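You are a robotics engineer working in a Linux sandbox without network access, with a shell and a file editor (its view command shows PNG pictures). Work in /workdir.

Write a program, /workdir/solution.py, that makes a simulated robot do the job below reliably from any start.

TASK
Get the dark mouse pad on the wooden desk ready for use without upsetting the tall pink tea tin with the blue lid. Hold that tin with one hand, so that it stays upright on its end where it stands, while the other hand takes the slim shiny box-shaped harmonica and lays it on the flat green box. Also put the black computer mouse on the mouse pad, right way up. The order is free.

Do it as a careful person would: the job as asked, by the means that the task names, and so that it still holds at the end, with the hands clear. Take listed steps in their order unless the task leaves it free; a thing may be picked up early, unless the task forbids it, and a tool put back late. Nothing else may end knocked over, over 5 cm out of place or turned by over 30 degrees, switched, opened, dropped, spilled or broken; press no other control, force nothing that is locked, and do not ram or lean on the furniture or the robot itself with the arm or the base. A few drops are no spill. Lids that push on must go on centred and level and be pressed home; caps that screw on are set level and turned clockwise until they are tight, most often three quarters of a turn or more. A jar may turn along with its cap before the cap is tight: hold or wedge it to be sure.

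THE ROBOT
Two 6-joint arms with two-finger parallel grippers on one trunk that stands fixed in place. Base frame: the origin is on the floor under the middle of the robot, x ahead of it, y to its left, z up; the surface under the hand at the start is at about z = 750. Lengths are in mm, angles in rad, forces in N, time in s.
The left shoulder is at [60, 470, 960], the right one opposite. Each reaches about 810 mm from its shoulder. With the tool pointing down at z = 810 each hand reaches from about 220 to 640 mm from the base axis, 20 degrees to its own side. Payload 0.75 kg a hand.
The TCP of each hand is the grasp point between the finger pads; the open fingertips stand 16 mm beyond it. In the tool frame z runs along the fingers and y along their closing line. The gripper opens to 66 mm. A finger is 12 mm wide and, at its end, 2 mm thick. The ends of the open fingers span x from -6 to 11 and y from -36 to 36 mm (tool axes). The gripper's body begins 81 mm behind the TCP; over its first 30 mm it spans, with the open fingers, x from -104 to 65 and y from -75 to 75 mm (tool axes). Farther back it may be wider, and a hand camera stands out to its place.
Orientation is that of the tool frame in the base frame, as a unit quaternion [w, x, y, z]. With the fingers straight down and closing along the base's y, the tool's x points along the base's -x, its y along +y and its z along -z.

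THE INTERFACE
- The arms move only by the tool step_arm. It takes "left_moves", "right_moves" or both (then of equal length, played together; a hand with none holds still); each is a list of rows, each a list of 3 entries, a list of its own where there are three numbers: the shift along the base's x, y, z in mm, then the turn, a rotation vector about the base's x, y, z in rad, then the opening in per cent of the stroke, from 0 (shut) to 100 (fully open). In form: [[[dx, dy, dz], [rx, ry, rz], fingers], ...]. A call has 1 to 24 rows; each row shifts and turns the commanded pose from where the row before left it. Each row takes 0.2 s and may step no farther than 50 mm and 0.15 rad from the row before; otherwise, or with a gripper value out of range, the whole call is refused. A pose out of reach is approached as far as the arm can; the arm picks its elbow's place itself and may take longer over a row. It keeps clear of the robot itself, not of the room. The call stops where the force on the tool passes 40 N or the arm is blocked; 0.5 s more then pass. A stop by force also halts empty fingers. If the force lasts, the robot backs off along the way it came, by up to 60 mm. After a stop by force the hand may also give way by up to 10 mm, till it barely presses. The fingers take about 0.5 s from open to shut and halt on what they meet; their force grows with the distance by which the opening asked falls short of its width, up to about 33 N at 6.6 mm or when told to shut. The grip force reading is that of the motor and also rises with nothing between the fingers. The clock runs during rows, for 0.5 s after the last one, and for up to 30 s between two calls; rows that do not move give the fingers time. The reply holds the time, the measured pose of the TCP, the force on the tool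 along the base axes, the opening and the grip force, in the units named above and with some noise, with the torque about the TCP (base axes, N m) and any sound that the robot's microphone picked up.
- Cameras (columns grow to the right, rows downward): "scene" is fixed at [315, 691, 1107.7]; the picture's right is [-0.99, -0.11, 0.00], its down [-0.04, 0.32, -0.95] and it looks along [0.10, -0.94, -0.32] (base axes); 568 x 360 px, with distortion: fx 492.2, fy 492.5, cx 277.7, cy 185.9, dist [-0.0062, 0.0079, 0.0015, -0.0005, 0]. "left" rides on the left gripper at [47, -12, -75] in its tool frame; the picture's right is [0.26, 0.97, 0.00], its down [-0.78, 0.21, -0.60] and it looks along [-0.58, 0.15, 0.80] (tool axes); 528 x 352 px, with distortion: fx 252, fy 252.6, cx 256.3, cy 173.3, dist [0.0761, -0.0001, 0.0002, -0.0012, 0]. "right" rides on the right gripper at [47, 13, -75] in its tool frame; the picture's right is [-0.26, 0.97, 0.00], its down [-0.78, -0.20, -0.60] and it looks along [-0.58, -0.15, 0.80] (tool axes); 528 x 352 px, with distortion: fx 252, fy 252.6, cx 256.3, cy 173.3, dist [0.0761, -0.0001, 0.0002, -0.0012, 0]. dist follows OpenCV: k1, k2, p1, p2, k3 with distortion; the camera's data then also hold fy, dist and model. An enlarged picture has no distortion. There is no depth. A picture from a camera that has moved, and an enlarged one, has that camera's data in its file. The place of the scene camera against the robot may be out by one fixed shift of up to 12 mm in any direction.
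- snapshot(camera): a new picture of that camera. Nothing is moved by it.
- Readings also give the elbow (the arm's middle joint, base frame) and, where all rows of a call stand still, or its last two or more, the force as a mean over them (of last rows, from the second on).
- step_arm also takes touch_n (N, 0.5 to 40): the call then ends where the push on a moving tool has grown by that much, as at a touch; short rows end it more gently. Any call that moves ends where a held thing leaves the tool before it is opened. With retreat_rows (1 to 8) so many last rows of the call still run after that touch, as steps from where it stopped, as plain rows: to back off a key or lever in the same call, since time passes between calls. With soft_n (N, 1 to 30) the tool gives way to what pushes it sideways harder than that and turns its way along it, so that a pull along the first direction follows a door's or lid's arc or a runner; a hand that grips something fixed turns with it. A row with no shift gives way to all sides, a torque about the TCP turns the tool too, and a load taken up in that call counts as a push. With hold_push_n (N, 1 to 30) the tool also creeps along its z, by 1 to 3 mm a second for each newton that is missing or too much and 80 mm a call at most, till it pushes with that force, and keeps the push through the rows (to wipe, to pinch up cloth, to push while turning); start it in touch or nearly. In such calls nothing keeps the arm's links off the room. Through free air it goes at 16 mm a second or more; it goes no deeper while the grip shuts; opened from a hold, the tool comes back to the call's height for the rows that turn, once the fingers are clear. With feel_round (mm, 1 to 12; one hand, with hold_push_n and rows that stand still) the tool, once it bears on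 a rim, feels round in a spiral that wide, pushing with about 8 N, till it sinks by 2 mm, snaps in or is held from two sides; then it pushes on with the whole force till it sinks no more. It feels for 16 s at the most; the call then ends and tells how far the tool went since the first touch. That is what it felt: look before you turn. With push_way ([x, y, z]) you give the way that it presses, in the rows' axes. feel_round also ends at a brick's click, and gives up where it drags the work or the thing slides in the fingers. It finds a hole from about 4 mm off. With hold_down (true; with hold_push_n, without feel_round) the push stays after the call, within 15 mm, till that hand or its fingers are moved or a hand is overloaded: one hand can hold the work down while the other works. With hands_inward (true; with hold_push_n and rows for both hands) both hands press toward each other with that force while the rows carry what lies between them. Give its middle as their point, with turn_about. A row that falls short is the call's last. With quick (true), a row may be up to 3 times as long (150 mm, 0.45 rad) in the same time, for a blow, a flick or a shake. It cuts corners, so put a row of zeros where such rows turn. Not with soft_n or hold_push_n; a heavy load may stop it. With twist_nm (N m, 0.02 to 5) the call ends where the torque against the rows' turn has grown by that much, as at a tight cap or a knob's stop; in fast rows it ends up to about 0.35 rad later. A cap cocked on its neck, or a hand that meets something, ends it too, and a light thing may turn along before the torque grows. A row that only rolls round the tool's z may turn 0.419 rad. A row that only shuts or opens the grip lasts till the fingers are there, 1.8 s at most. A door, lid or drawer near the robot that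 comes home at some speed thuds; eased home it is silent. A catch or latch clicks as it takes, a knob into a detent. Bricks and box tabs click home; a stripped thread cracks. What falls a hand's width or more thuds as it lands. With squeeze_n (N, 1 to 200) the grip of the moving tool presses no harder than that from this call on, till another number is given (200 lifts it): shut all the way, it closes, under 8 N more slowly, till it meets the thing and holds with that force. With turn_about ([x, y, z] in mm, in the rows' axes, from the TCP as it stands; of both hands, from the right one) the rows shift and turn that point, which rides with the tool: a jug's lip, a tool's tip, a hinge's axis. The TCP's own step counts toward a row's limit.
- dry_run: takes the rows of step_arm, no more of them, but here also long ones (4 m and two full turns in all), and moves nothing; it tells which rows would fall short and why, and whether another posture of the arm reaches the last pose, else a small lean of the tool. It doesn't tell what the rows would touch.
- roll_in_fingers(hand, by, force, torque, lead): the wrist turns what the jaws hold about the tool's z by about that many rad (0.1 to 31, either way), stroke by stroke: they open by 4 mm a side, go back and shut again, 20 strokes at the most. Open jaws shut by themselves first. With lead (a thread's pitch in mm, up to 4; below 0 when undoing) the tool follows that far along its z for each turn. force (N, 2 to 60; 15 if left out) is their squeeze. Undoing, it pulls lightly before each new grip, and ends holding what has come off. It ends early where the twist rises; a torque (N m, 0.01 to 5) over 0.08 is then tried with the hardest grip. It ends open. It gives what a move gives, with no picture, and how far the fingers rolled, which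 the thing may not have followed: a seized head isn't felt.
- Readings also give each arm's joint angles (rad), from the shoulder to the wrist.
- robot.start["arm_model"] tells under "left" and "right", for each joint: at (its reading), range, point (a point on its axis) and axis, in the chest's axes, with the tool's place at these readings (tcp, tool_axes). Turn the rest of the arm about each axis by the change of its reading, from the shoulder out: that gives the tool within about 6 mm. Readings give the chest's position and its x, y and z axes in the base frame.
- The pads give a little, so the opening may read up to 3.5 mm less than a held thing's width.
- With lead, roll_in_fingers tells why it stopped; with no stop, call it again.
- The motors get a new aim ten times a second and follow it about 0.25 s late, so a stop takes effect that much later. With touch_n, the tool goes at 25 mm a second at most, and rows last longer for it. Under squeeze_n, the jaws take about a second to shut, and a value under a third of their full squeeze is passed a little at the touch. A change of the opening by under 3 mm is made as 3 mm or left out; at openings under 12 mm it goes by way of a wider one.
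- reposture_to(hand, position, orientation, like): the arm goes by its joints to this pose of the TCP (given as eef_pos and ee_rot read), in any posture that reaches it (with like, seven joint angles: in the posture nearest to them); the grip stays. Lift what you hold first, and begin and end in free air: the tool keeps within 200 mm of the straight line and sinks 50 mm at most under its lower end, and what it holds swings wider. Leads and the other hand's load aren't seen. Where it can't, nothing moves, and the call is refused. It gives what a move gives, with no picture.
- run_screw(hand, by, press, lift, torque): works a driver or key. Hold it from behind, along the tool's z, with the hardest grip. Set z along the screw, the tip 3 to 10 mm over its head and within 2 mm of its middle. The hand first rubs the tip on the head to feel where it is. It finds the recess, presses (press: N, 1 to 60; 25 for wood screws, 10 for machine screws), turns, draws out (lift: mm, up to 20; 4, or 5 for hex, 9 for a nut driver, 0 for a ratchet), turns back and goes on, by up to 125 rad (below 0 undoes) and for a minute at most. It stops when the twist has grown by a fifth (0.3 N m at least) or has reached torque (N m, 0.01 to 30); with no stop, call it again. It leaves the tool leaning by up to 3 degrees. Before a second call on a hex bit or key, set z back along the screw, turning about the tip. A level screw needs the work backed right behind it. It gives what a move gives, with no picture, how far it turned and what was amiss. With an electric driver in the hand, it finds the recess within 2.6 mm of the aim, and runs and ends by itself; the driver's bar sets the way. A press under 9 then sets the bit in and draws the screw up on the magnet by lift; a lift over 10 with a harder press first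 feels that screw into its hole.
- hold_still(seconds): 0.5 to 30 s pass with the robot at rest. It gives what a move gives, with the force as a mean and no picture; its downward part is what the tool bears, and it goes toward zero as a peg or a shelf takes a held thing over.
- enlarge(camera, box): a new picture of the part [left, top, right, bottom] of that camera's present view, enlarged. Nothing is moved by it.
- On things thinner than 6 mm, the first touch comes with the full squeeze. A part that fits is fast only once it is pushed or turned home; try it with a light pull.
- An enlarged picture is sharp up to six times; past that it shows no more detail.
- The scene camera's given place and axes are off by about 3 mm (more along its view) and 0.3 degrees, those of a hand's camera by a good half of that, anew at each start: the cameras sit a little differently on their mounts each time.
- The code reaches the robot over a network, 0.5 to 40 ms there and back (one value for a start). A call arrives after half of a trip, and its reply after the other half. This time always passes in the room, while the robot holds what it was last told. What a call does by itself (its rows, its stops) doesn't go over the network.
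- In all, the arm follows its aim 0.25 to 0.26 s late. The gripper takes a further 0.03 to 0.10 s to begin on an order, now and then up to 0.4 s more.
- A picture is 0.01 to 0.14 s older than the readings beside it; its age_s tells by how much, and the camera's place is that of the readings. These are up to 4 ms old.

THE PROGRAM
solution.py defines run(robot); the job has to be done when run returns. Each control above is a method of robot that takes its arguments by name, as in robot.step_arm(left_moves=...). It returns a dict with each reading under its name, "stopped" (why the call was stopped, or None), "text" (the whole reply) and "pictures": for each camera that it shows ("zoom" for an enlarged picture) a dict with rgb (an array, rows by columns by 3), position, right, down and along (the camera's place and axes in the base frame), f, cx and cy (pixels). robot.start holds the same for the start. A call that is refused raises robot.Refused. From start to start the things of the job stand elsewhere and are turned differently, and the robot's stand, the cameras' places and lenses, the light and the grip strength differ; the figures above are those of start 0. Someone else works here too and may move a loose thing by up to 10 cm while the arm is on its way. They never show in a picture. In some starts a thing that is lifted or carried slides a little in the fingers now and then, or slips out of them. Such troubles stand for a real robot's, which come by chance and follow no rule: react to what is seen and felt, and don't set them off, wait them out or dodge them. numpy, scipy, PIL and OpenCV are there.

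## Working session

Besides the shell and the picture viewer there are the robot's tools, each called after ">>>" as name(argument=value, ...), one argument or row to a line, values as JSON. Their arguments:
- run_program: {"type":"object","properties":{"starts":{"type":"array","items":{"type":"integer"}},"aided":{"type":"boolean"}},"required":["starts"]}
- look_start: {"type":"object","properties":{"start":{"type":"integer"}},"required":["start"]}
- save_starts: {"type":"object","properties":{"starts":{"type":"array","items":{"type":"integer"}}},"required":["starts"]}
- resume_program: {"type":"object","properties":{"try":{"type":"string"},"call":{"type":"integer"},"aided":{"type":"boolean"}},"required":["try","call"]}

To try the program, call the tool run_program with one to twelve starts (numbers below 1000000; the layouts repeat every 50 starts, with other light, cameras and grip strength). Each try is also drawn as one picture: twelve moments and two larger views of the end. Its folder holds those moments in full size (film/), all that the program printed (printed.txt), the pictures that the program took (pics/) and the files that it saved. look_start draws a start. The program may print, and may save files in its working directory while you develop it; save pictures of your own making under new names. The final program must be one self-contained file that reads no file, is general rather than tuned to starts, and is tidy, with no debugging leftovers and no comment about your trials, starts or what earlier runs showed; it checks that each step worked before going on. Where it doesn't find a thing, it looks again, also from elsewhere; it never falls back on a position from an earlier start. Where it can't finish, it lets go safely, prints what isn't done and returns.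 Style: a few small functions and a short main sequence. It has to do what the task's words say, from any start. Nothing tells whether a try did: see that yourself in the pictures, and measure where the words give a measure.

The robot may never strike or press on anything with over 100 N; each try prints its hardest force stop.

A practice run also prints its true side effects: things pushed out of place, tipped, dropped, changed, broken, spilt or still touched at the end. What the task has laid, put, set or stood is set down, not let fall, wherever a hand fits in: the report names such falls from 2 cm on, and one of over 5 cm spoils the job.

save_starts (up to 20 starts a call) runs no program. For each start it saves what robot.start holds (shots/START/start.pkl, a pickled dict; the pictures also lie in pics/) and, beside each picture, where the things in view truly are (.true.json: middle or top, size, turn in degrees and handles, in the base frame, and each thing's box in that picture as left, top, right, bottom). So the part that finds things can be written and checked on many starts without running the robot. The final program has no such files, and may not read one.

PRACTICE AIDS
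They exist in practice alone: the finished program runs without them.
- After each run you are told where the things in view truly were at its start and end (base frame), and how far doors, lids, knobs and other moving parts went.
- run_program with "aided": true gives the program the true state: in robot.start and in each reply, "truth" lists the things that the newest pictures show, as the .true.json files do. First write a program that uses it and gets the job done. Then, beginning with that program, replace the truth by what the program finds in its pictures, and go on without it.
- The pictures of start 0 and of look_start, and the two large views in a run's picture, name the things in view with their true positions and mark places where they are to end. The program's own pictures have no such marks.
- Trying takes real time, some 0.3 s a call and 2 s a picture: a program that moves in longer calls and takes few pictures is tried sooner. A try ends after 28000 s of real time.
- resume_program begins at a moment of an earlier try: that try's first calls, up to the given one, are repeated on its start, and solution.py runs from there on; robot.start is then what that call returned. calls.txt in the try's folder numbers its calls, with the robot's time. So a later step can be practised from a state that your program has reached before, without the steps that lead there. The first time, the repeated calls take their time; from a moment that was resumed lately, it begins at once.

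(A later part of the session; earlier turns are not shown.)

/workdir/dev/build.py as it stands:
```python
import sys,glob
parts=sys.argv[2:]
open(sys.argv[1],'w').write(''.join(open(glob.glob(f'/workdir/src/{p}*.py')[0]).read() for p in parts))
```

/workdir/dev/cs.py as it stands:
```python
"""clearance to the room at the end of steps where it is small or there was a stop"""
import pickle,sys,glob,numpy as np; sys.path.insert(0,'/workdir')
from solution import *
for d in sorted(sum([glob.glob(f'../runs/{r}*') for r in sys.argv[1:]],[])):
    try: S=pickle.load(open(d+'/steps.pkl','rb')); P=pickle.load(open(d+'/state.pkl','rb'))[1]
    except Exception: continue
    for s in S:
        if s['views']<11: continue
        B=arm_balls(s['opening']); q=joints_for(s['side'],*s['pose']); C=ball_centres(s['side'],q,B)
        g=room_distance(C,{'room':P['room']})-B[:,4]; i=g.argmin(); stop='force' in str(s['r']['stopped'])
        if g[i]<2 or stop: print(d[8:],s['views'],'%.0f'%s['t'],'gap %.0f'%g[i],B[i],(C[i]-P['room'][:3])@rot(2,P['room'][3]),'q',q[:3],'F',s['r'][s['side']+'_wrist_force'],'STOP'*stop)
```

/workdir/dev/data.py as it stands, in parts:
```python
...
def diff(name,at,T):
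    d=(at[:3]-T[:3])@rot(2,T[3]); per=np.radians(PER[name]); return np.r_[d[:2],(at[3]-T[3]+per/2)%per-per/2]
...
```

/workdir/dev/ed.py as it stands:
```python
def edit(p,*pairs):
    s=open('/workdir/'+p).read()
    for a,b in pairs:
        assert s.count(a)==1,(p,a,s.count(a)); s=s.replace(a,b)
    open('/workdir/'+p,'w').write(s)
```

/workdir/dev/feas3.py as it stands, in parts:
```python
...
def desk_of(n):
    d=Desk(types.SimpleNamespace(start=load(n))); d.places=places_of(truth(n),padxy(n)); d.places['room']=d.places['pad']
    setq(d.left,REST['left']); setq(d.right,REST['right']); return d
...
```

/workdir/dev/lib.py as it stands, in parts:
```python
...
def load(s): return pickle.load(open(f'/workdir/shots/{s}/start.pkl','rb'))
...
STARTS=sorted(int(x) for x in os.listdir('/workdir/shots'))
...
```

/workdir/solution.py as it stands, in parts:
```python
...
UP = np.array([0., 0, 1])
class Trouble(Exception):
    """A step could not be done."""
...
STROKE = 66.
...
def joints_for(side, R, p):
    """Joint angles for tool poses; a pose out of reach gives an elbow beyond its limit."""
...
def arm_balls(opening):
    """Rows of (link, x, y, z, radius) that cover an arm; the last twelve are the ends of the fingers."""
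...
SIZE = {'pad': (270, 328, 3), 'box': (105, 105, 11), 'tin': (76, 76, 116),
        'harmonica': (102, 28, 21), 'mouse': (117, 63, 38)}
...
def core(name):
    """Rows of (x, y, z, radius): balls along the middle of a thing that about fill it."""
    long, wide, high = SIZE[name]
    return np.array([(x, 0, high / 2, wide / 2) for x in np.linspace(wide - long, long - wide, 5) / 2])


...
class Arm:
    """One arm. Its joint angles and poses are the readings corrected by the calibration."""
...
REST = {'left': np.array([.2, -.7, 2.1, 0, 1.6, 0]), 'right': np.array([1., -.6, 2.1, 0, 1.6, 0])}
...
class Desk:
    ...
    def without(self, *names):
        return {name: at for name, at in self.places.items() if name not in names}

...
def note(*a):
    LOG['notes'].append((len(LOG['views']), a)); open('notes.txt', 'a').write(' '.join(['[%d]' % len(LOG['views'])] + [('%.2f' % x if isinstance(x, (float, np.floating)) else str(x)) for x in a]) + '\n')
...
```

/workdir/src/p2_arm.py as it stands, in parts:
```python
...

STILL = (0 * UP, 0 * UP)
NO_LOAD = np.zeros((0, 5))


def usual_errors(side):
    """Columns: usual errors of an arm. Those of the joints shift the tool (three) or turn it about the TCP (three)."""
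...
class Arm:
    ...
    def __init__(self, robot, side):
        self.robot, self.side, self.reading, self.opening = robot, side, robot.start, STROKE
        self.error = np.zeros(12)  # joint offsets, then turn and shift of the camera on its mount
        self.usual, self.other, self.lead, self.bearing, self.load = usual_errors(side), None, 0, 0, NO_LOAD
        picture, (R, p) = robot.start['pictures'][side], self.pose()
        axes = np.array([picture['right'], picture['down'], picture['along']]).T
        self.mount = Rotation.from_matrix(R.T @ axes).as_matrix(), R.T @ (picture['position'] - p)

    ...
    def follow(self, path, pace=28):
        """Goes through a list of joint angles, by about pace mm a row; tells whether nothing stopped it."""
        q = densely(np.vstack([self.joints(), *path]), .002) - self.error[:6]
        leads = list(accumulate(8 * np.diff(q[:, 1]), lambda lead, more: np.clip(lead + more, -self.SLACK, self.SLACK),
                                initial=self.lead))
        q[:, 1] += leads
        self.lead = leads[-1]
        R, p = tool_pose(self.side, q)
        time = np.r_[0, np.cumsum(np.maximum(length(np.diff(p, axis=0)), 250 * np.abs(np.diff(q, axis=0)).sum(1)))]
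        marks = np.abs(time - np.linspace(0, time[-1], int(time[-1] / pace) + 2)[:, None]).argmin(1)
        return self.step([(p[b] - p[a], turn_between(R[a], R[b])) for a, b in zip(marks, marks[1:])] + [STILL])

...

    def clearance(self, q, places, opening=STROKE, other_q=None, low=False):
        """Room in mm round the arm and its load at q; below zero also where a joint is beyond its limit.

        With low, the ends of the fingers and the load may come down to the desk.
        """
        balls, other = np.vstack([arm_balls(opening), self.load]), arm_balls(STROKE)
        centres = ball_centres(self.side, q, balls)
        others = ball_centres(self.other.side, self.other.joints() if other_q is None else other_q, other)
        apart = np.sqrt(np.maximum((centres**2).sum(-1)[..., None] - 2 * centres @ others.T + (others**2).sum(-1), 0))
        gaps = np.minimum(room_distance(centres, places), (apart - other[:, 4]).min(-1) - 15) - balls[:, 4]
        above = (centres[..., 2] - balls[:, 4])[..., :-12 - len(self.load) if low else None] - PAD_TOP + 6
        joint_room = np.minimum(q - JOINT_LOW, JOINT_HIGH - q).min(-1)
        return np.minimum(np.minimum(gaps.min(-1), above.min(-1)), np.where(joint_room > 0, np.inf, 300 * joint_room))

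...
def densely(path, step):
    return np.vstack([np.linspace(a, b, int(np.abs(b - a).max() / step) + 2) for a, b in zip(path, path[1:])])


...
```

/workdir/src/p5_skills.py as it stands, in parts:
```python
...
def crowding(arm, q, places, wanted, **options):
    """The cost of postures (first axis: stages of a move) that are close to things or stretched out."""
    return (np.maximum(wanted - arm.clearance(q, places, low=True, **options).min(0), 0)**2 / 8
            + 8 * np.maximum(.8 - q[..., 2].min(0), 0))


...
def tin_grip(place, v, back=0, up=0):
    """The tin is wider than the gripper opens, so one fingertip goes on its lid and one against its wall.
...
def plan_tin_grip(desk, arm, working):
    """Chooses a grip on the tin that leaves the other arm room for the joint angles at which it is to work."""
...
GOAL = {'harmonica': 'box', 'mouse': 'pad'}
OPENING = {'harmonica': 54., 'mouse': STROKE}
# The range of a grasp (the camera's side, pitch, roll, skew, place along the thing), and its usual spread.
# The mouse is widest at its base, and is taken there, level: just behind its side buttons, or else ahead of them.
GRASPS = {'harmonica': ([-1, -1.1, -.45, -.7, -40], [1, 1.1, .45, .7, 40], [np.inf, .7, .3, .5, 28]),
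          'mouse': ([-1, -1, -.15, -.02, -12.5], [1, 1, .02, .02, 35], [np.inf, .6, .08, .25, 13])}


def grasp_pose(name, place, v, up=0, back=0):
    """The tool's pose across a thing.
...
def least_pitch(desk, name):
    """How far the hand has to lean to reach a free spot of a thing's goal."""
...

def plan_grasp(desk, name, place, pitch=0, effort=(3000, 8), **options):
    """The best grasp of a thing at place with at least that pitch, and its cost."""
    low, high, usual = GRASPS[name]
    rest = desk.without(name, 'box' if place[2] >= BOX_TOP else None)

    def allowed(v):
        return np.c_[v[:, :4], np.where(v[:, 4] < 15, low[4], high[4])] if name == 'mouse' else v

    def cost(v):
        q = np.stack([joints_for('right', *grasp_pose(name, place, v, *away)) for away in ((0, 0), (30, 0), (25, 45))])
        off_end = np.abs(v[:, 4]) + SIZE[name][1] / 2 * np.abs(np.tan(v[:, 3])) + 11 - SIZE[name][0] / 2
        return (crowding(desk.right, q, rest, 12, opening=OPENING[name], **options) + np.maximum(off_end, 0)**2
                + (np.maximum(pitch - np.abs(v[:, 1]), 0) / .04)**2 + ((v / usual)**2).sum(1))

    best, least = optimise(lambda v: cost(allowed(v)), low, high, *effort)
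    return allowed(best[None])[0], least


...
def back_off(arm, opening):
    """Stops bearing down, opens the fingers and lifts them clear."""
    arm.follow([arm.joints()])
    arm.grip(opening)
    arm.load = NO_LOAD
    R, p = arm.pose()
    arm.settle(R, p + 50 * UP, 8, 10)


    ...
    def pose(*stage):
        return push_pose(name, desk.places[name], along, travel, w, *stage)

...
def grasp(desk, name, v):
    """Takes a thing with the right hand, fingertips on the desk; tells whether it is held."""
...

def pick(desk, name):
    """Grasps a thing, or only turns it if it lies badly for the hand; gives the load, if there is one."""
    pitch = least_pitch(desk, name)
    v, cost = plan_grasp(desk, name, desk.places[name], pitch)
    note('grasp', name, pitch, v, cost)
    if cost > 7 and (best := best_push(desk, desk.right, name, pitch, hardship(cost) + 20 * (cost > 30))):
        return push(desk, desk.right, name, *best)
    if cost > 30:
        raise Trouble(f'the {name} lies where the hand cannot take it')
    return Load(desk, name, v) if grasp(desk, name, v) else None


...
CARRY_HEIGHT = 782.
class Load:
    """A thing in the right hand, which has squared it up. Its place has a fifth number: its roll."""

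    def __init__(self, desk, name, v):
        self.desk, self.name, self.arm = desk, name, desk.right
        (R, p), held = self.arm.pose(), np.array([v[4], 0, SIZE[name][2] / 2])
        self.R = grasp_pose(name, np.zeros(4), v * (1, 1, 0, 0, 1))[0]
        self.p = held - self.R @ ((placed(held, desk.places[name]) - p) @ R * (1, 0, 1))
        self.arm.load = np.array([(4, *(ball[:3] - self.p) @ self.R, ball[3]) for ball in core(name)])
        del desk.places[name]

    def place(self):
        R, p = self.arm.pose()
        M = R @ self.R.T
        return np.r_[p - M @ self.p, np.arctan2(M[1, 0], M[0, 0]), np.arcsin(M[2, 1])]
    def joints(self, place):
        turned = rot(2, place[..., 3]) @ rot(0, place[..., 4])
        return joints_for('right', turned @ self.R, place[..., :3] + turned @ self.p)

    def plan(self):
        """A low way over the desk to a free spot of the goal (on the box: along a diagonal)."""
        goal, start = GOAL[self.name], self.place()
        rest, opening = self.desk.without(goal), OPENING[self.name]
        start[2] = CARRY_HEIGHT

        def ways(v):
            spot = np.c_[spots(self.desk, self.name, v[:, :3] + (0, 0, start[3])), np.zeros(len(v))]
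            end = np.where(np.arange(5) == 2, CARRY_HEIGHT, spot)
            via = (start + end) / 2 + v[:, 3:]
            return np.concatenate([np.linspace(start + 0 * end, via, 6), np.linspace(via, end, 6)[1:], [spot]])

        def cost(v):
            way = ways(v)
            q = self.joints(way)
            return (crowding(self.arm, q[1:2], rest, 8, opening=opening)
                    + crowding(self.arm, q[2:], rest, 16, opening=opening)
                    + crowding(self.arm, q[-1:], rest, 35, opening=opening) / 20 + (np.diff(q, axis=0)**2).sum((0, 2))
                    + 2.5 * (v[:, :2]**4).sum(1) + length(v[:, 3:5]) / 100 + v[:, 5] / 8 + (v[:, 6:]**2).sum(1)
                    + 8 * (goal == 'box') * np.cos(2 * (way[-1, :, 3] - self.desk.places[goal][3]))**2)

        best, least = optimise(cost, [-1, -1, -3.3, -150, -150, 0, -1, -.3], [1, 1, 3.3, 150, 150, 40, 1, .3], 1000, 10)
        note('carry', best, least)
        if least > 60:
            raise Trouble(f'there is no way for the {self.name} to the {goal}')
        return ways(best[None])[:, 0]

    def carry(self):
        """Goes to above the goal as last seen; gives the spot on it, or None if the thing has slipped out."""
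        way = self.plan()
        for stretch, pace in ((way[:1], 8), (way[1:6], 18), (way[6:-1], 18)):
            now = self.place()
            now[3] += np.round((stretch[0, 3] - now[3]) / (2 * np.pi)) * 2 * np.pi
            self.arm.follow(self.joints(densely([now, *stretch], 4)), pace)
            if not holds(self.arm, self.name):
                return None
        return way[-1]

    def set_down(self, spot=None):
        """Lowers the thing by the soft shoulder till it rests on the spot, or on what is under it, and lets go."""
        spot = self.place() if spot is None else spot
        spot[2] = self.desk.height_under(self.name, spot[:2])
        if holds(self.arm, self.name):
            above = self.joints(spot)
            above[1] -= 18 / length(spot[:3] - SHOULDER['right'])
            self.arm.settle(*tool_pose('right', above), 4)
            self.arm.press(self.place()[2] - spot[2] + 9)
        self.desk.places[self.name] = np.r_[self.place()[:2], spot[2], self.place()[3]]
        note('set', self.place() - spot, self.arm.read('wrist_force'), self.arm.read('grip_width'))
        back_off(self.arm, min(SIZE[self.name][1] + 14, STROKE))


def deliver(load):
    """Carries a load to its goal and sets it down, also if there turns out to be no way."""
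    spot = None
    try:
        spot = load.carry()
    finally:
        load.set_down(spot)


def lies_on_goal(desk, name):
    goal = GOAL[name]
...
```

```bash
cd /workdir/dev; cp ../old/final_b.py ../solution.py.bak; export OMP_NUM_THREADS=1 OPENBLAS_NUM_THREADS=1; cut -c1-260 ../runs/047_start271948/notes.txt | sed -n '5,200p'; python cs.py 047 | cut -c1-200
```

```text
[3] search tin [487.58 206.71 753.     0.86] [0.93, 0.93]
[8] search tin [482.46 202.56 753.     0.94] [0.89, 0.89]
[11] search tin [483.19 201.06 753.     0.94] [0.93, 0.79]
[11] search box [ 440.45 -115.35  750.      1.17] [0.87, 0.72]
[11] search mouse [ 592.3  -125.07  750.      8.02] [0.69, 0.81]
[11] search harmonica [504.24  24.38 753.     1.34] [0.82, 0.59]
[11] awkward 0.56
[11] tin grip [2.45 0.61 0.08 0.23] 0.06
[12] close tin [-0.17 -1.    0.    0.  ] [-0.2  -0.77] 0.88 1.00
[12] pressed 4.23 [-0.04  1.76 -0.7 ] [-9.7  6.9 13.9] 54.9
[12] held [ 0.01  1.15 -0.67] [ 2.2  3.1 14.6] 54.6 7.2
[12] grasp harmonica 0.09 [-0.87 -0.43 -0.09 -0.11 -3.64] 0.55
[13] close harmonica [-0.16 -5.79  0.   -0.  ] [ 1.17 -3.38] 0.83 1.00
[13] down [-1.13 -0.52 -5.59] [-3.9 -3.   4.4]
[13] closed 27.6 33.2 -6.84
[13] carry [ 0.14 -0.01 -2.41 -0.15  3.22  0.    0.05 -0.11] 1.01
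[13] set [ 0.57 -0.6   3.48 -0.    0.01] [-11.8 -13.6  10.8] 26.9
[14] close box [-0.84  1.14  0.    0.  ] [-0.8   0.96] 0.88 0.84
[15] close harmonica [-1.69  2.3   0.    0.  ] [-1.6   1.96] 0.79 1.00
[15] tin after [497.86 214.07 866.14] [-0.7  1.  14. ] 54.6 6.6
[16] close tin [ 0.47 -2.35  0.   -0.  ] [ 0.65 -2.07] 0.79 0.49
[16] grasp mouse 0.76 [ 0.08 -0.29 -0.15 -0.02 35.  ] 815.28
[16] shove (-14, 38, array([-0.39,  0.95, -0.2 , 28.79,  3.33])) 71.57
[17] close mouse [0. 0. 0. 0.] [0. 0.] 0 0.00
[18] close mouse [-0.59 -0.23  0.    0.  ] [-0.49 -0.3 ] 0.77 0.95
[19] close mouse [13.03 -1.52  0.    0.03] [10.88  0.32] 0.82 1.00
[19] grasp mouse 0.74 [ 0.69 -0.2  -0.15 -0.01 35.  ] 588.16
[19] shove (-14, 22, array([-0.5 ,  0.79, -0.25, 29.  ,  7.03])) 59.15
[20] close mouse [0. 0. 0. 0.] [0. 0.] 0 0.03
[21] close mouse [ 1.46 -1.69  0.   -0.01] [ 0.96 -1.36] 0.82 1.00
[22] close mouse [ 3.3  -1.19  0.   -0.  ] [ 2.69 -0.69] 0.82 1.00
[22] grasp mouse 0.73 [ -0.53   0.15  -0.15   0.02 -12.5 ] 426.55
[22] shove (-42, -70, array([-0.64,  0.73,  1.63, 20.86,  7.1 ])) 52.44
[23] close mouse [-0.45 -0.03  0.   -0.  ] [-0.31  0.02] 0.74 1.00
[24] close mouse [2.18 2.7  0.   0.07] [1.79 2.63] 0.85 1.00
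[24] grasp mouse 0.66 [  0.78   0.24  -0.15   0.02 -12.5 ] 3311.75
[24] shove (-42, -38, array([-0.37,  0.84,  0.79, 12.77,  9.24])) 24.65
[25] close mouse [-3.35 -0.61  0.   -0.03] [-1.73  0.3 ] 0.60 0.32
[26] close mouse [13.92  5.06  0.   -0.14] [9.4  5.03] 0.78 1.00
[26] grasp mouse 0.66 [ 0.04  0.5  -0.15  0.02 35.  ] 4690.85
[26] shove (-42, -22, array([-0.21,  0.95,  2.16, 20.79, 11.  ])) 26.68
[27] close mouse [1.5  0.39 0.   0.  ] [1.23 0.05] 0.62 1.00
[28] close mouse [12.18  1.56  0.   -0.15] [9.97 0.69] 0.74 1.00
[28] grasp mouse 0.64 [-0.12  0.61 -0.15  0.02 35.  ] 5734.32
[28] shove (-42, -38, array([ 0.03,  1.05,  2.25, 21.  ,  5.76])) 54.58
[29] close mouse [0. 0. 0. 0.] [0. 0.] 0 0.03
[30] close mouse [2.23 0.8  0.   0.01] [1.65 0.54] 0.74 1.00
[30] STOP right 626.30 stopped in row 6 (right hand): the force on the tool passed its limit at 40 N (the readings are from [ 1.8  3.8 -0.9] [ 0.74  1.05  1.19 -1.58  0.58 -0.24]
[31] close mouse [1.65 1.41 0.   0.04] [1.07 1.25] 0.74 1.00
[31] grasp mouse 0.73 [-0.6   0.68 -0.15  0.02 35.  ] 5073.36
[31] shove (-42, -22, array([-0.  ,  1.1 ,  2.14, 20.76,  8.19])) 64.37
[32] close mouse [0. 0. 0. 0.] [0. 0.] 0 0.00
[33] close mouse [ 1.33 -0.04  0.   -0.01] [ 0.96 -0.15] 0.74 0.98
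[33] STOP right 699.50 stopped in row 10 (right hand): the force on the tool passed its limit at 40 N (the readings are fro [ 1.6  1.7 -0.6] [ 0.74  1.09  1.1  -1.6   0.65 -0.16]
[34] close mouse [ -3.17 -10.8    0.    -0.22] [ -1.32 -10.09] 0.72 0.98
[34] grasp mouse 0.74 [-0.69  0.69 -0.15  0.02 35.  ] 5370.16
[34] shove (-42, -22, array([ 0.01,  1.1 ,  2.1 , 20.9 ,  4.31])) 70.69
[35] close mouse [0. 0. 0. 0.] [0. 0.] 0 0.04
[36] close mouse [-1.03 -1.11  0.   -0.  ] [-0.62 -0.98] 0.73 0.98
[36] STOP right 779.60 stopped in row 12 (right hand): the force on the tool passed its limit at 40 N (the readings are fro [-0.8  0.5  0.5] [ 0.74  1.06  1.15 -1.57  0.63 -0.13]
[37] close mouse [-0.34  0.5   0.    0.01] [-0.27  0.51] 0.73 0.98
[37] grasp mouse 0.69 [-0.24  0.69 -0.15  0.02 35.  ] 5132.17
[37] shove (42, 54, array([ 0.27,  0.89,  0.67, 16.74,  9.4 ])) 65.81
[38] close mouse [-8.99  2.1   0.    0.05] [-3.43  0.74] 0.54 0.21
[39] close mouse [1.87 5.83 0.   0.17] [1.76 5.86] 0.29 1.00
[41] search mouse [626.28 -79.   750.     2.8 ] [0.78, 0.61, 0.41, 0.43]
[41] grasp mouse 0.68 [-0.25  0.7  -0.12  0.02 35.  ] 11.55
[41] shove None 6.80
[42] close mouse [-0.45  1.45  0.   -0.02] [-0.44  1.46] 0.69 1.00
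[42] down [ 1.31  0.26 -4.28] [-2.8 -1.3  7.1]
[42] closed 50.8 32.7 -3.75
[42] carry [ -0.38  -0.43   0.91 -10.8   20.03   0.     0.19   0.03] 0.70
[42] set [-1.74  1.97  2.44 -6.27 -0.  ] [ -7.2 -13.    7.1] 49.7
[43] close pad [2.23 4.78 0.   0.03] [1.78 4.27] 0.82 0.55
[44] close mouse [ 0.3  -2.33  0.   -0.06] [ 0.39 -2.23] 0.57 1.00
[45] close box [ 0.71 -0.8   0.   -0.  ] [ 0.71 -0.79] 0.90 0.99
[46] close harmonica [ 0.59 -0.68  0.   -0.  ] [ 0.59 -0.67] 0.90 1.00
047_start271948 28 587 gap -4 [  1. 170.   0.   0.  25.] [-191.58 -327.41  249.78] q [0.74 0.91 1.27] F [0.2, 5.9, 5.1] 
047_start271948 28 589 gap -4 [  1. 170.   0.   0.  25.] [-190.04 -326.04  243.86] q [0.74 0.93 1.25] F [-18.5, -9.1, 10.4] 
047_start271948 28 590 gap -4 [  1. 170.   0.   0.  25.] [-188.24 -324.99  242.63] q [0.74 0.94 1.23] F [-24.6, -11.8, 8.8] 
047_start271948 28 591 gap -4 [  1. 170.   0.   0.  25.] [-187.86 -324.65  242.91] q [0.74 0.94 1.23] F [-8.2, 7.0, -4.9] 
047_start271948 30 606 gap -4 [  1. 170.   0.   0.  25.] [-191.44 -327.83  248.12] q [0.74 0.91 1.27] F [-2.8, 2.9, 5.2] 
047_start271948 30 608 gap -5 [  1. 170.   0.   0.  25.] [-188.44 -326.28  243.03] q [0.74 0.94 1.24] F [-20.5, -9.8, 9.1] 
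047_start271948 30 609 gap -5 [  1. 170.   0.   0.  25.] [-188.29 -326.15  243.31] q [0.74 0.94 1.24] F [-18.4, -9.3, 9.6] 
047_start271948 30 610 gap -4 [  1. 170.   0.   0.  25.] [-186.26 -324.36  238.45] q [0.74 0.95 1.22] F [-22.1, -7.4, 11.9] 
047_start271948 30 612 gap -4 [  1. 170.   0.   0.  25.] [-185.47 -323.66  236.77] q [0.74 0.96 1.21] F [-15.6, 1.0, 10.2] 
047_start271948 30 613 gap -5 [  1. 170.   0.   0.  25.] [-185.02 -324.38  235.65] q [0.74 0.96 1.21] F [-4.3, 14.3, 6.2] 
047_start271948 30 615 gap -5 [  1. 170.   0.   0.  25.] [-185.05 -324.41  234.67] q [0.74 0.97 1.21] F [-1.8, 18.4, 3.2] 
047_start271948 30 618 gap -3 [  1. 170.   0.   0.  25.] [-184.14 -322.49  205.55] q [0.74 1.04 1.2 ] F [-28.0, -3.2, 16.4] 
047_start271948 30 619 gap -3 [  1. 170.   0.   0.  25.] [-182.37 -322.05  203.04] q [0.74 1.05 1.18] F [-34.7, -4.6, 15.7] 
047_start271948 30 621 gap -3 [  1. 170.   0.   0.  25.] [-182.14 -321.85  203.01] q [0.74 1.05 1.18] F [-25.3, 5.9, 1.9] 
047_start271948 30 623 gap -4 [  1. 170.   0.   0.  25.] [-181.43 -322.35  203.28] q [0.73 1.05 1.18] F [-10.0, 23.6, -6.0] 
047_start271948 30 624 gap -4 [  1. 170.   0.   0.  25.] [-181.43 -322.35  203.28] q [0.73 1.05 1.18] F [-9.6, 22.9, -5.5] 
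047_start271948 30 625 gap -4 [  1. 170.   0.   0.  25.] [-181.43 -322.35  203.28] q [0.73 1.05 1.18] F [-10.3, 22.1, -5.1] 
047_start271948 30 626 gap -2 [  1. 170.   0.   0.  25.] [-183.8  -321.05  203.35] q [0.74 1.05 1.19] F [1.8, 3.8, -0.9] STOP
047_start271948 31 671 gap -3 [  1. 170.   0.   0.  25.] [-187.14 -324.02  236.91] q [0.74 0.96 1.22] F [3.1, 5.8, 3.0] 
047_start271948 33 686 gap -4 [  1. 170.   0.   0.  25.] [-186.8  -324.84  239.71] q [0.74 0.95 1.22] F [1.2, 4.8, 4.2] 
047_start271948 33 688 gap -4 [  1. 170.   0.   0.  25.] [-186.9  -324.93  238.59] q [0.74 0.95 1.23] F [-1.1, 2.0, 4.0] 
047_start271948 33 689 gap -3 [  1. 170.   0.   0.  25.] [-185.19 -322.29  224.84] q [0.74 0.99 1.2 ] F [-16.0, -12.2, 8.7] 
047_start271948 33 690 gap -2 [  1. 170.   0.   0.  25.] [-184.36 -321.55  225.52] q [0.74 0.99 1.19] F [-9.5, -5.4, -1.1] 
047_start271948 33 693 gap -1 [  1. 170.   0.   0.  25.] [-182.78 -319.59  198.54] q [0.74 1.06 1.17] F [-13.3, -7.0, 11.0] 
047_start271948 33 695 gap -1 [  1. 140.   0.   0.  25.] [-199.32 -334.28  216.1 ] q [0.74 1.07 1.15] F [-20.0, -12.2, 13.7] 
047_start271948 33 696 gap -1 [  1. 140.   0.   0.  25.] [-199.05 -334.58  216.1 ] q [0.74 1.07 1.15] F [-12.1, -2.9, 12.2] 
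047_start271948 33 697 gap -2 [  1. 140.   0.   0.  25.] [-198.79 -334.35  215.74] q [0.74 1.07 1.15] F [-0.3, 7.8, 10.0] 
047_start271948 33 700 gap -2 [  1. 140.   0.   0.  25.] [-196.6  -330.78  212.51] q [0.74 1.09 1.1 ] F [1.6, 1.7, -0.6] STOP
047_start271948 33 700 gap -2 [  1. 140.   0.   0.  25.] [-196.6  -330.78  212.51] q [0.74 1.09 1.1 ] F [2.6, 2.1, -1.2] 
047_start271948 33 702 gap -2 [  1. 140.   0.   0.  25.] [-196.6  -330.78  212.51] q [0.74 1.09 1.1 ] F [2.9, 1.5, -1.4] 
047_start271948 33 704 gap -0 [  1. 140.   0.   0.  25.] [-200.11 -333.91  249.61] q [0.74 0.99 1.14] F [13.5, 13.5, -10.2] 
047_start271948 34 749 gap -2 [  1. 170.   0.   0.  25.] [-184.57 -321.73  235.51] q [0.74 0.97 1.19] F [0.7, 3.8, 4.0] 
047_start271948 36 764 gap -2 [  1. 170.   0.   0.  25.] [-184.27 -321.48  237.49] q [0.74 0.97 1.19] F [-0.9, 2.2, 4.0] 
047_start271948 36 765 gap -2 [  1. 170.   0.   0.  25.] [-184.27 -321.48  237.49] q [0.74 0.97 1.19] F [-2.2, 2.1, 3.5] 
047_start271948 36 767 gap -2 [  1. 170.   0.   0.  25.] [-183.25 -320.57  224.5 ] q [0.74 1.   1.18] F [-14.2, -10.9, 7.0] 
047_start271948 36 768 gap -1 [  1. 170.   0.   0.  25.] [-182.73 -320.1   224.63] q [0.74 1.   1.17] F [-18.3, -11.7, 4.9] 
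047_start271948 36 771 gap -2 [  1. 140.   0.   0.  25.] [-198.09 -333.19  215.8 ] q [0.74 1.08 1.13] F [-19.4, -10.7, 14.3] 
047_start271948 36 772 gap -2 [  1. 140.   0.   0.  25.] [-197.96 -333.08  215.62] q [0.74 1.08 1.13] F [-16.9, -6.7, 11.3] 
047_start271948 36 773 gap -2 [  1. 140.   0.   0.  25.] [-197.63 -332.79  214.56] q [0.74 1.08 1.13] F [-12.9, -1.9, 13.1] 
047_start271948 36 775 gap -2 [  1. 140.   0.   0.  25.] [-197.24 -332.98  214.78] q [0.74 1.08 1.13] F [-4.2, 7.7, 10.5] 
047_start271948 36 776 gap -2 [  1. 140.   0.   0.  25.] [-197.36 -333.09  214.56] q [0.74 1.08 1.13] F [-4.7, 7.0, 10.1] 
047_start271948 36 777 gap -2 [  1. 140.   0.   0.  25.] [-197.36 -333.09  214.56] q [0.74 1.08 1.13] F [-5.0, 6.9, 11.0] 
047_start271948 36 780 gap -1 [  1. 140.   0.   0.  25.] [-199.14 -334.13  221.38] q [0.74 1.06 1.15] F [-0.8, 0.5, 0.5] STOP
```

```bash
cd /workdir/dev; export OMP_NUM_THREADS=1 OPENBLAS_NUM_THREADS=1; cat ../runs/046_start271948/pics/067_right.json | head -50 | tr -d '\n '; echo; cat > /tmp/q.py <<'EOF'
import json,sys,numpy as np,pickle; sys.path.insert(0,'/workdir')
from solution import *
st=pickle.load(open('/workdir/runs/047_start271948/log.pkl','rb'))[0]
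class Rb: start=st
a=Arm(Rb,'right')
for k in ('067','102','105','114','120','125'):
    j=json.load(open(f'/workdir/runs/046_start271948/pics/{k}_right.json'))
    C=np.array([j['right'],j['down'],j['along']]).T; R=C@a.mount[0].T; p=np.array(j['position'])-R@a.mount[1]
    print(k,p,joints_for('right',R,p),R[:,2],R[:,0])
EOF
python /tmp/q.py; sed -n 40,80p ../runs/046_start271948/calls.txt | tr '\n' '|'; python - <<'EOF'
import pickle,numpy as np
np.set_printoptions(precision=2,suppress=True)
for s in pickle.load(open('/workdir/runs/047_start271948/steps.pkl','rb')):
    if s['views'] in(12,13) and s['side']=='right': print(s['views'],round(s['t'],1),s['n'],s['opening'],np.array(s['r']['right_joint angles']))
EOF
```

```text
{"position":[504.4,40.4,943.7],"right":[0.8617,-0.5067,-0.0285],"down":[-0.4986,-0.8558,0.1374],"along":[-0.0939,-0.1042,-0.9901],"f":252.0,"cx":256.3,"cy":173.3,"fy":252.6,"dist":[0.0761,-0.0001,0.0002,-0.0012,0],"model":"radial","age_s":0.03}
067 [498.5   36.06 854.92] [0.82 0.97 0.77 0.16 0.92 2.6 ] [ 0.22  0.43 -0.88] [0.22 0.85 0.47]
102 [426.87 -93.38 943.97] [ 0.9   0.75  0.83 -0.27  1.68 -0.93] [ 0.13 -0.26 -0.96] [ 0.22 -0.93  0.28]
105 [ 434.68 -100.93  958.12] [ 0.86  0.72  0.83 -0.21  1.69 -0.93] [ 0.1  -0.21 -0.97] [ 0.19 -0.96  0.22]
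114 [386.62 118.92 907.74] [ 1.19  0.88  0.86 -0.58  0.88 -1.32] [ 0.59  0.32 -0.74] [ 0.79 -0.44  0.43]
120 [ 631.57 -124.77  838.52] [ 0.76  1.08  0.8  -1.    1.01  1.34] [ 0.76 -0.26 -0.6 ] [-0.62 -0.   -0.78]
125 [504.6  -74.9  939.23] [ 0.84  0.8   0.78 -0.36  1.39  1.42] [ 0.37 -0.11 -0.92] [-0.78  0.49 -0.37]
40 106.6 s step_arm|41 108.3 s step_arm|42 110.2 s step_arm|43 116.2 s step_arm|44 117.3 s step_arm|45 124.5 s step_arm|46 129.8 s step_arm|47 132.7 s step_arm|48 135.1 s step_arm|49 135.1 s snapshot|50 137.8 s step_arm|51 139.0 s step_arm|52 140.3 s step_arm|53 142.7 s step_arm|54 144.4 s step_arm|55 145.7 s step_arm|56 147.4 s step_arm|57 149.2 s step_arm|58 155.5 s step_arm|59 160.8 s step_arm|60 166.1 s step_arm|61 166.9 s step_arm|62 172.2 s step_arm|63 177.6 s step_arm|64 183.0 s step_arm|65 184.5 s step_arm|66 187.1 s step_arm|67 192.4 s step_arm|68 197.8 s step_arm|69 203.1 s step_arm|70 207.2 s step_arm|71 208.8 s step_arm|72 212.9 s step_arm|73 213.8 s step_arm|74 215.2 s step_arm|75 217.5 s step_arm|76 219.5 s step_arm|77 219.6 s snapshot|78 221.0 s step_arm|79 221.0 s snapshot|80 222.2 s step_arm|12 131.1 38 66.0 [ 0.8   0.82  0.    1.2   0.12  0.73 -0.53]
12 133.4 9 66.0 [ 0.79  0.79  0.    1.2   0.12  0.71 -0.55]
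13 137.8 19 54.0 [ 0.82  1.01  0.    0.84  0.09  0.84 -0.48]
13 138.9 3 54.0 [ 0.83  1.02  0.    0.81  0.08  0.87 -0.47]
13 140.2 4 54.0 [ 0.83  1.04  0.    0.81  0.08  0.84 -0.47]
13 141.4 3 54.0 [ 0.83  1.04  0.    0.81  0.08  0.84 -0.47]
13 143.3 7 54.0 [ 0.83  1.04  0.    0.82  0.09  0.84 -0.48]
13 146.0 11 54.0 [ 0.82  1.06  0.    0.82  0.09  0.82 -0.48]
13 150.0 17 54.0 [ 0.82  1.06  0.    0.83  0.1   0.79 -0.49]
13 151.7 6 54.0 [ 0.82  1.08  0.    0.82  0.09  0.8  -0.48]
13 153.4 3 0 [ 0.82  1.08  0.    0.82  0.09  0.8  -0.49]
13 159.8 9 0 [ 0.82  1.04  0.    0.8   0.09  0.86 -0.48]
13 170.7 48 0 [ 0.98  0.96  0.    0.95 -0.56  1.13  1.07]
13 177.3 28 0 [ 0.93  0.96  0.    0.92 -0.44  1.49  2.2 ]
13 179.4 8 0 [ 0.92  0.95  0.    0.99 -0.41  1.4   2.22]
13 181.8 9 0 [ 0.91  0.97  0.    0.99 -0.41  1.39  2.22]
13 182.7 2 0 [ 0.91  0.97  0.    0.99 -0.41  1.4   2.21]
13 184.0 3 42 [ 0.91  0.98  0.    0.99 -0.41  1.4   2.21]
13 186.6 10 42 [ 0.91  0.9   0.    0.96 -0.41  1.49  2.18]
13 188.9 7 42 [ 0.9   0.73  0.    0.83 -0.14  1.57  2.18]
```

```bash
cd /workdir/dev; rm -f ../solution.py.bak; cat feas3.py; cat > /tmp/e4.py <<'EOF'
import sys; sys.path.insert(0,'/workdir/dev')
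from ed import edit
edit('src/p2_arm.py',
('''STILL = (0 * UP, 0 * UP)
NO_LOAD = np.zeros((0, 5))
''','''STILL = (0 * UP, 0 * UP)
'''),
('''        self.usual, self.other, self.lead, self.bearing, self.load = usual_errors(side), None, 0, 0, NO_LOAD
''','''        self.usual, self.other, self.lead, self.bearing = usual_errors(side), None, 0, 0
'''),
('''        q = densely(np.vstack([self.joints(), *path]), .002) - self.error[:6]
''','''        q = densely(np.unwrap(np.vstack([self.joints(), *path]), axis=0), .002) - self.error[:6]
'''),
('''    def clearance(self, q, places, opening=STROKE, other_q=None, low=False):
        """Room in mm round the arm and its load at q; below zero also where a joint is beyond its limit.
''','''    def clearance(self, q, places, opening=STROKE, other_q=None, low=False, load=()):
        """Room in mm round the arm and the balls of its load at q; below zero also where a joint is beyond its limit.
'''),
('np.vstack([arm_balls(opening), self.load])','np.vstack([arm_balls(opening), *load])'),
('-12 - len(self.load) if low','-12 - len(load) if low'),
)
edit('src/p5_skills.py',
('''    arm.load = NO_LOAD
''',''),
('''def plan_grasp(desk, name, place, pitch=0, effort=(3000, 8), **options):
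    """The best grasp of a thing at place with at least that pitch, and its cost."""
    low, high, usual = GRASPS[name]
''','''def plan_grasp(desk, name, place, pitch=0, effort=(3000, 8), flips=(-1, 1), **options):
    """The best grasp of a thing at place with at least that pitch, and its cost."""
    low, high, usual = GRASPS[name]
    low, high = [min(flips), *low], [max(flips), *high]
'''),
('''# The range of a grasp (the camera's side, pitch, roll, skew, place along the thing), and its usual spread.
''','''# A grasp is the camera's side, then pitch, roll, skew and place along the thing, with these bounds and usual spreads.
'''),
('''GRASPS = {'harmonica': ([-1, -1.1, -.45, -.7, -40], [1, 1.1, .45, .7, 40], [np.inf, .7, .3, .5, 28]),
          'mouse': ([-1, -1, -.15, -.02, -12.5], [1, 1, .02, .02, 35], [np.inf, .6, .08, .25, 13])}
''','''GRASPS = {'harmonica': ([-1.1, -.45, -.7, -40], [1.1, .45, .7, 40], [.7, .3, .5, 28]),
          'mouse': ([-1, -.15, -.02, -12.5], [1, .02, .02, 35], [.6, .08, .25, 13])}
'''),
('((v / usual)**2).sum(1))','((v[:, 1:] / usual)**2).sum(1))'),
('''    pitch = least_pitch(desk, name)
    v, cost = plan_grasp(desk, name, desk.places[name], pitch)
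    note('grasp', name, pitch, v, cost)
''','''    pitch = least_pitch(desk, name)
    v, cost = plan_pick(desk, name, pitch)
    note('grasp', name, pitch, v, cost)
'''),
('''def pick(desk, name):
''','''def plan_pick(desk, name, pitch):
    """The grasp, with the camera on one side or the other, that is best with the carry to follow; and its cost."""
    options, place = [], desk.places[name]
    for flip in (-1, 1):
        v, cost = plan_grasp(desk, name, place, pitch, flips=[flip])
        carry = Load(desk, name, v, grasp_pose(name, place, v)).cost if cost < 30 else 0
        note('option', v, cost, carry)
        options.append((v, cost + max(carry - 5, 0) / 2))
    return min(options, key=lambda option: option[1])


def pick(desk, name):
'''),
('''    return Load(desk, name, v) if grasp(desk, name, v) else None
''','''    return Load(desk, name, v, desk.right.pose()) if grasp(desk, name, v) else None
'''),
('''    """A thing in the right hand, which has squared it up. Its place has a fifth number: its roll."""

    def __init__(self, desk, name, v):
        self.desk, self.name, self.arm = desk, name, desk.right
        (R, p), held = self.arm.pose(), np.array([v[4], 0, SIZE[name][2] / 2])
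''','''    """A thing that the right hand has taken in a pose and squared up. Its place has a fifth number: its roll."""

    def __init__(self, desk, name, v, pose):
        self.desk, self.name, self.arm = desk, name, desk.right
        (R, p), held = pose, np.array([v[4], 0, SIZE[name][2] / 2])
'''),
('''        self.arm.load = np.array([(4, *(ball[:3] - self.p) @ self.R, ball[3]) for ball in core(name)])
        del desk.places[name]

    def place(self):
        R, p = self.arm.pose()
''','''        self.way, self.cost = self.plan(self.place(pose))

    def place(self, pose=None):
        R, p = pose or self.arm.pose()
'''),
('''    def plan(self):
        """A low way over the desk to a free spot of the goal (on the box: along a diagonal)."""
        goal, start = GOAL[self.name], self.place()
        rest, opening = self.desk.without(goal), OPENING[self.name]
        start[2] = CARRY_HEIGHT
''','''    def plan(self, start):
        """A low way over the desk to a free spot of the goal (on the box: along a diagonal), and its cost."""
        goal, start[2] = GOAL[self.name], CARRY_HEIGHT
        balls = [(4, *(ball[:3] - self.p) @ self.R, ball[3]) for ball in core(self.name)]

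        def tight(q, wanted):
            rest = self.desk.without(self.name, goal)
            return crowding(self.arm, q, rest, wanted, opening=OPENING[self.name], load=balls)
'''),
('''            q = self.joints(way)
            return (crowding(self.arm, q[1:2], rest, 8, opening=opening)
                    + crowding(self.arm, q[2:], rest, 16, opening=opening)
                    + crowding(self.arm, q[-1:], rest, 35, opening=opening) / 20 + (np.diff(q, axis=0)**2).sum((0, 2))
''','''            q = np.unwrap(self.joints(way), axis=0)
            return (tight(q[1:2], 8) + tight(q[2:], 16) + tight(q[-1:], 35) / 20 + (np.diff(q, axis=0)**2).sum((0, 2))
'''),
('''        note('carry', best, least)
        if least > 60:
            raise Trouble(f'there is no way for the {self.name} to the {goal}')
        return ways(best[None])[:, 0]

    def carry(self):
        """Goes to above the goal as last seen; gives the spot on it, or None if the thing has slipped out."""
        way = self.plan()
        for stretch, pace in ((way[:1], 8), (way[1:6], 18), (way[6:-1], 18)):
''','''        note('carry', best, least)
        return ways(best[None])[:, 0], least

    def carry(self):
        """Goes to above the goal as last seen; gives the spot on it, or None if the thing has slipped out."""
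        for stretch, pace in ((self.way[:1], 8), (self.way[1:6], 18), (self.way[6:-1], 18)):
'''),
('''        return way[-1]
''','''        return self.way[-1]
'''),
('''def deliver(load):
    """Carries a load to its goal and sets it down, also if there turns out to be no way."""
    spot = None
    try:
        spot = load.carry()
    finally:
        load.set_down(spot)


''',''),
('''            deliver(load)
''','''            load.set_down(load.carry() if load.cost < 60 else None)
'''),
('def set_down(self, spot=None):','def set_down(self, spot):'),
)
EOF
python /tmp/e4.py; cd /workdir; python dev/build.py solution.py p1 p2 p3 p4 p5 x0; cat > dev/fl.py <<'EOF'
"""both flips: grasp and carry cost, on the true places"""
import sys; sys.path.insert(0,'/workdir')
from feas3 import *
from lib import STARTS
for n in list(map(int,sys.argv[2:])) or STARTS:
    d=desk_of(n); name=sys.argv[1]; out=[]; t=time.time()
    S.note=lambda *a: out.append('pitch %5.2f g %5.1f c %6.1f'%(a[1][1],a[2],a[3])) if a[0]=='option' else None
    if name=='mouse': d.places['harmonica']=d.places['box']+(0,0,11,.785)
    else:
        v,_=plan_grasp(d,name,d.places[name],other_q=REST['left'])
        tv=plan_tin_grip(d,d.left,joints_for('right',*grasp_pose(name,d.places[name],v,20))); q=joints_for('left',*tin_grip(d.places['tin'],tv)); d.left.joints=lambda q=q:q
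    p=least_pitch(d,name); v,c=plan_pick(d,name,p)
    print('%2d least %.2f |'%(n,p),' | '.join(out),'| %.1f  %.0fs'%(c,time.time()-t),flush=True)
EOF
cd dev; export OMP_NUM_THREADS=1 OPENBLAS_NUM_THREADS=1; timeout 570 python fl.py harmonica
```

```text
import sys,numpy as np,types,time,cv2; sys.path.insert(0,'/workdir')
import solution as S
from solution import *
from lib import load,truth,padxy,STARTS
from feas2 import places_of
S.note=lambda *a:None
def setq(arm,q): arm.reading={arm.side+'_joint angles':np.insert(q*JOINT_SIGNS[arm.side],2,0)}
def desk_of(n):
    d=Desk(types.SimpleNamespace(start=load(n))); d.places=places_of(truth(n),padxy(n)); d.places['room']=d.places['pad']
    setq(d.left,REST['left']); setq(d.right,REST['right']); return d
def one(n):
    d=desk_of(n); out={}
    c=plan_grasp(d,'harmonica',d.places['harmonica'])[1]
    if c>12:
        b=best_push(d,d.left,'harmonica',0,hardship(c)); print(n,'awkward',c,b)
        if b:
            S.note=print; v=plan_tin_grip(d,d.right,REST['left']); setq(d.right,joints_for('right',*tin_grip(d.places['tin'],v)))
            b=best_push(d,d.left,'harmonica',0,hardship(c)); S.note=lambda *a:None
            if b: d.places['harmonica']=pushed('harmonica',d.places['harmonica'],*b[:2])
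            setq(d.right,REST['right'])
    v=plan_grasp(d,'harmonica',d.places['harmonica'])[0]
    v=plan_tin_grip(d,d.left,joints_for('right',*grasp_pose('harmonica',d.places['harmonica'],v,20))); setq(d.left,joints_for('left',*tin_grip(d.places['tin'],v)))
    for name in ('harmonica','mouse'):
        out[name]=[dict(d.places),[]]
        for _ in range(4):
            pitch=least_pitch(d,name); v,c=plan_grasp(d,name,d.places[name],pitch); out[name][1].append(c)
            if c<7: break
            t0=time.time(); best=best_push(d,d.right,name,pitch,hardship(c)+20*(c>30)); print(n,'%.0fs'%(time.time()-t0),flush=True)
            if not best: break
            tot=plan_push(d,d.right,name,d.places[name],*best[:2])[1]
            out[name][1].append((tot,best,-np.sign(best[1])*aimed(*best[2][:3])[:,2]@rot(2,pushed(name,d.places[name],best[0],.6*best[1])[3])[:,1])); d.places[name]=pushed(name,d.places[name],*best[:2])
        if name=='harmonica': setq(d.left,REST['left']); d.places['harmonica']=d.places['box']+(0,0,11,.785)
    return n,out
def top(P,name,w,label):
    im=np.full((300,330,3),255,np.uint8); px=lambda X:np.int32(np.c_[(300-X[:,1])/2,(800-X[:,0])/2])
    for lo,hi in BLOCKS: cv2.polylines(im,[px(placed(np.array([[lo[0],lo[1],0],[lo[0],hi[1],0],[hi[0],hi[1],0],[hi[0],lo[1],0]]),P['room']))],True,(160,160,160))
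    for k,at in P.items():
        if k!='room': cv2.polylines(im,[cv2.convexHull(px(placed(SHAPE[k],at)))],True,(0,0,0))
    cv2.circle(im,tuple(px(placed(np.array([[40.,0,0]]),P[name]))[0]),2,(0,0,0),-1)
    at=P[name]
    for tot,b,_ in w:
        for s in (0,1):
            R,p=push_pose(name,at,*b,s); cv2.polylines(im,[px(np.array([p+R@FINGERTIP,p-100*R[:,2]]))],False,(0,0,255))
        at=pushed(name,at,*b[:2]); cv2.polylines(im,[cv2.convexHull(px(placed(SHAPE[name],at)))],True,(255,0,0))
    cv2.putText(im,label,(2,295),0,.45,(0,120,0)); return im
if __name__=='__main__':
    import multiprocessing as mp; from mont import mont; ims=[]
    with mp.Pool(2) as pool:
        for n,out in pool.imap(one,list(map(int,sys.argv[1:])) or STARTS):
            for name,(P,L) in out.items():
                if L[0]>7:
                    print(n,name[:3],*['%.0f'%x if np.isscalar(x) else '(%.0f: %d %.0f lean %.2f h %.0f gap %.0f over %.2f)'%(x[0],*x[1][:2],x[1][2][1],x[1][2][3],x[1][2][4],x[2]) for x in L])
                    if len(L)!=3 or L[-1]>12: ims.append(top(P,name,L[1::2],'%d %s'%(n,name)))
    if ims: mont(ims[:10],'m1.png',cols=5,w=330,h=300)
 0 least 0.00 | pitch  0.57 g   5.4 c    8.9 | pitch  0.89 g   4.3 c   13.2 | 7.3  14s
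 1 least 0.00 | pitch  0.01 g   0.2 c    1.3 | pitch  0.05 g   0.3 c    4.3 | 0.2  15s
 3 least 0.00 | pitch  0.63 g   1.0 c    2.8 | pitch  0.65 g   1.1 c    1.6 | 1.0  16s
 4 least 0.00 | pitch -0.45 g   0.8 c    0.3 | pitch -0.47 g   0.8 c    0.3 | 0.8  15s
 5 least 0.09 | pitch  0.28 g   0.2 c    2.2 | pitch  0.21 g   0.1 c    9.4 | 0.2  15s
 6 least 0.00 | pitch -0.23 g   0.1 c    0.9 | pitch -0.30 g   0.2 c    1.0 | 0.1  16s
 7 least 0.17 | pitch -0.90 g   3.5 c    1.1 | pitch -0.84 g   3.3 c    1.9 | 3.3  15s
10 least 0.00 | pitch -0.34 g   0.3 c    1.3 | pitch -0.43 g   0.4 c    5.5 | 0.3  15s
11 least 0.00 | pitch  0.80 g   2.1 c    2.6 | pitch  0.84 g   2.2 c    2.5 | 2.1  16s
12 least 0.00 | pitch  0.59 g   2.4 c    0.6 | pitch  0.66 g   2.6 c    0.5 | 2.4  15s
13 least 0.00 | pitch  0.31 g   0.3 c    1.0 | pitch  0.26 g   0.2 c    1.4 | 0.2  16s
14 least 0.00 | pitch  0.37 g   0.3 c    1.2 | pitch  0.31 g   0.2 c    1.1 | 0.2  17s
15 least 0.02 | pitch -0.84 g   1.9 c    0.5 | pitch -0.82 g   1.7 c    1.5 | 1.7  17s
16 least 0.00 | pitch  0.22 g   0.1 c    0.4 | pitch  0.11 g   0.0 c    0.6 | 0.0  16s
17 least 0.00 | pitch  0.35 g   2.8 c    2.4 | pitch  0.37 g   3.1 c    1.7 | 2.8  16s
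18 least 0.00 | pitch  0.73 g   2.4 c    2.7 | pitch  0.79 g   2.2 c    1.2 | 2.2  16s
19 least 0.04 | pitch  0.04 g   0.4 c    4.0 | pitch  0.04 g   0.4 c    5.3 | 0.4  16s
20 least 0.00 | pitch -0.58 g   5.1 c    1.6 | pitch -0.68 g   4.5 c   12.9 | 5.1  15s
21 least 0.01 | pitch -0.25 g   1.4 c    8.9 | pitch -0.26 g   1.3 c    0.9 | 1.3  16s
22 least 0.00 | pitch -0.36 g   0.5 c    1.1 | pitch -0.40 g   0.5 c    0.9 | 0.5  14s
23 least 0.08 | pitch  0.27 g   0.5 c    2.0 | pitch  0.22 g   0.4 c    7.6 | 0.5  15s
26 least 0.00 | pitch  0.35 g   1.9 c    0.6 | pitch  0.40 g   2.0 c    0.5 | 1.9  16s
27 least 0.00 | pitch -0.65 g  44.8 c    0.0 | pitch -0.89 g  21.8 c   18.2 | 28.4  11s
28 least 0.06 | pitch  0.72 g   1.1 c    9.6 | pitch  0.74 g   1.2 c    1.4 | 1.2  16s
29 least 0.00 | pitch -0.48 g  20.8 c    1.9 | pitch -0.43 g  19.2 c   92.7 | 20.8  16s
30 least 0.00 | pitch -0.10 g   0.0 c    1.1 | pitch -0.21 g   0.1 c    1.3 | 0.0  15s
31 least 0.02 | pitch -0.13 g   0.1 c   15.5 | pitch -0.20 g   0.1 c    0.8 | 0.1  16s
32 least 0.03 | pitch  0.73 g   2.8 c    0.9 | pitch  0.80 g   3.0 c    0.5 | 2.8  16s
33 least 0.00 | pitch -0.59 g   0.9 c    0.4 | pitch -0.62 g   0.9 c    0.3 | 0.9  15s
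34 least 0.13 | pitch -0.68 g   1.1 c    0.7 | pitch -0.68 g   1.1 c    1.0 | 1.1  15s
35 least 0.00 | pitch  0.27 g   0.2 c    1.0 | pitch  0.17 g   0.1 c    5.9 | 0.2  16s
36 least 0.00 | pitch  0.32 g   1.4 c    0.3 | pitch  0.30 g   1.4 c    0.2 | 1.4  16s
37 least 0.04 | pitch -0.08 g   0.2 c   16.2 | pitch -0.07 g   0.2 c    2.2 | 0.2  16s
38 least 0.07 | pitch -0.49 g   0.6 c    0.9 | pitch -0.51 g   0.7 c    0.9 | 0.6  16s
39 least 0.00 | pitch -0.02 g   0.0 c    1.8 | pitch -0.14 g   0.0 c    1.9 | 0.0  16s
40 least 0.05 | pitch -0.75 g   1.3 c    1.4 | pitch -0.74 g   1.2 c    1.3 | 1.2  17s
```

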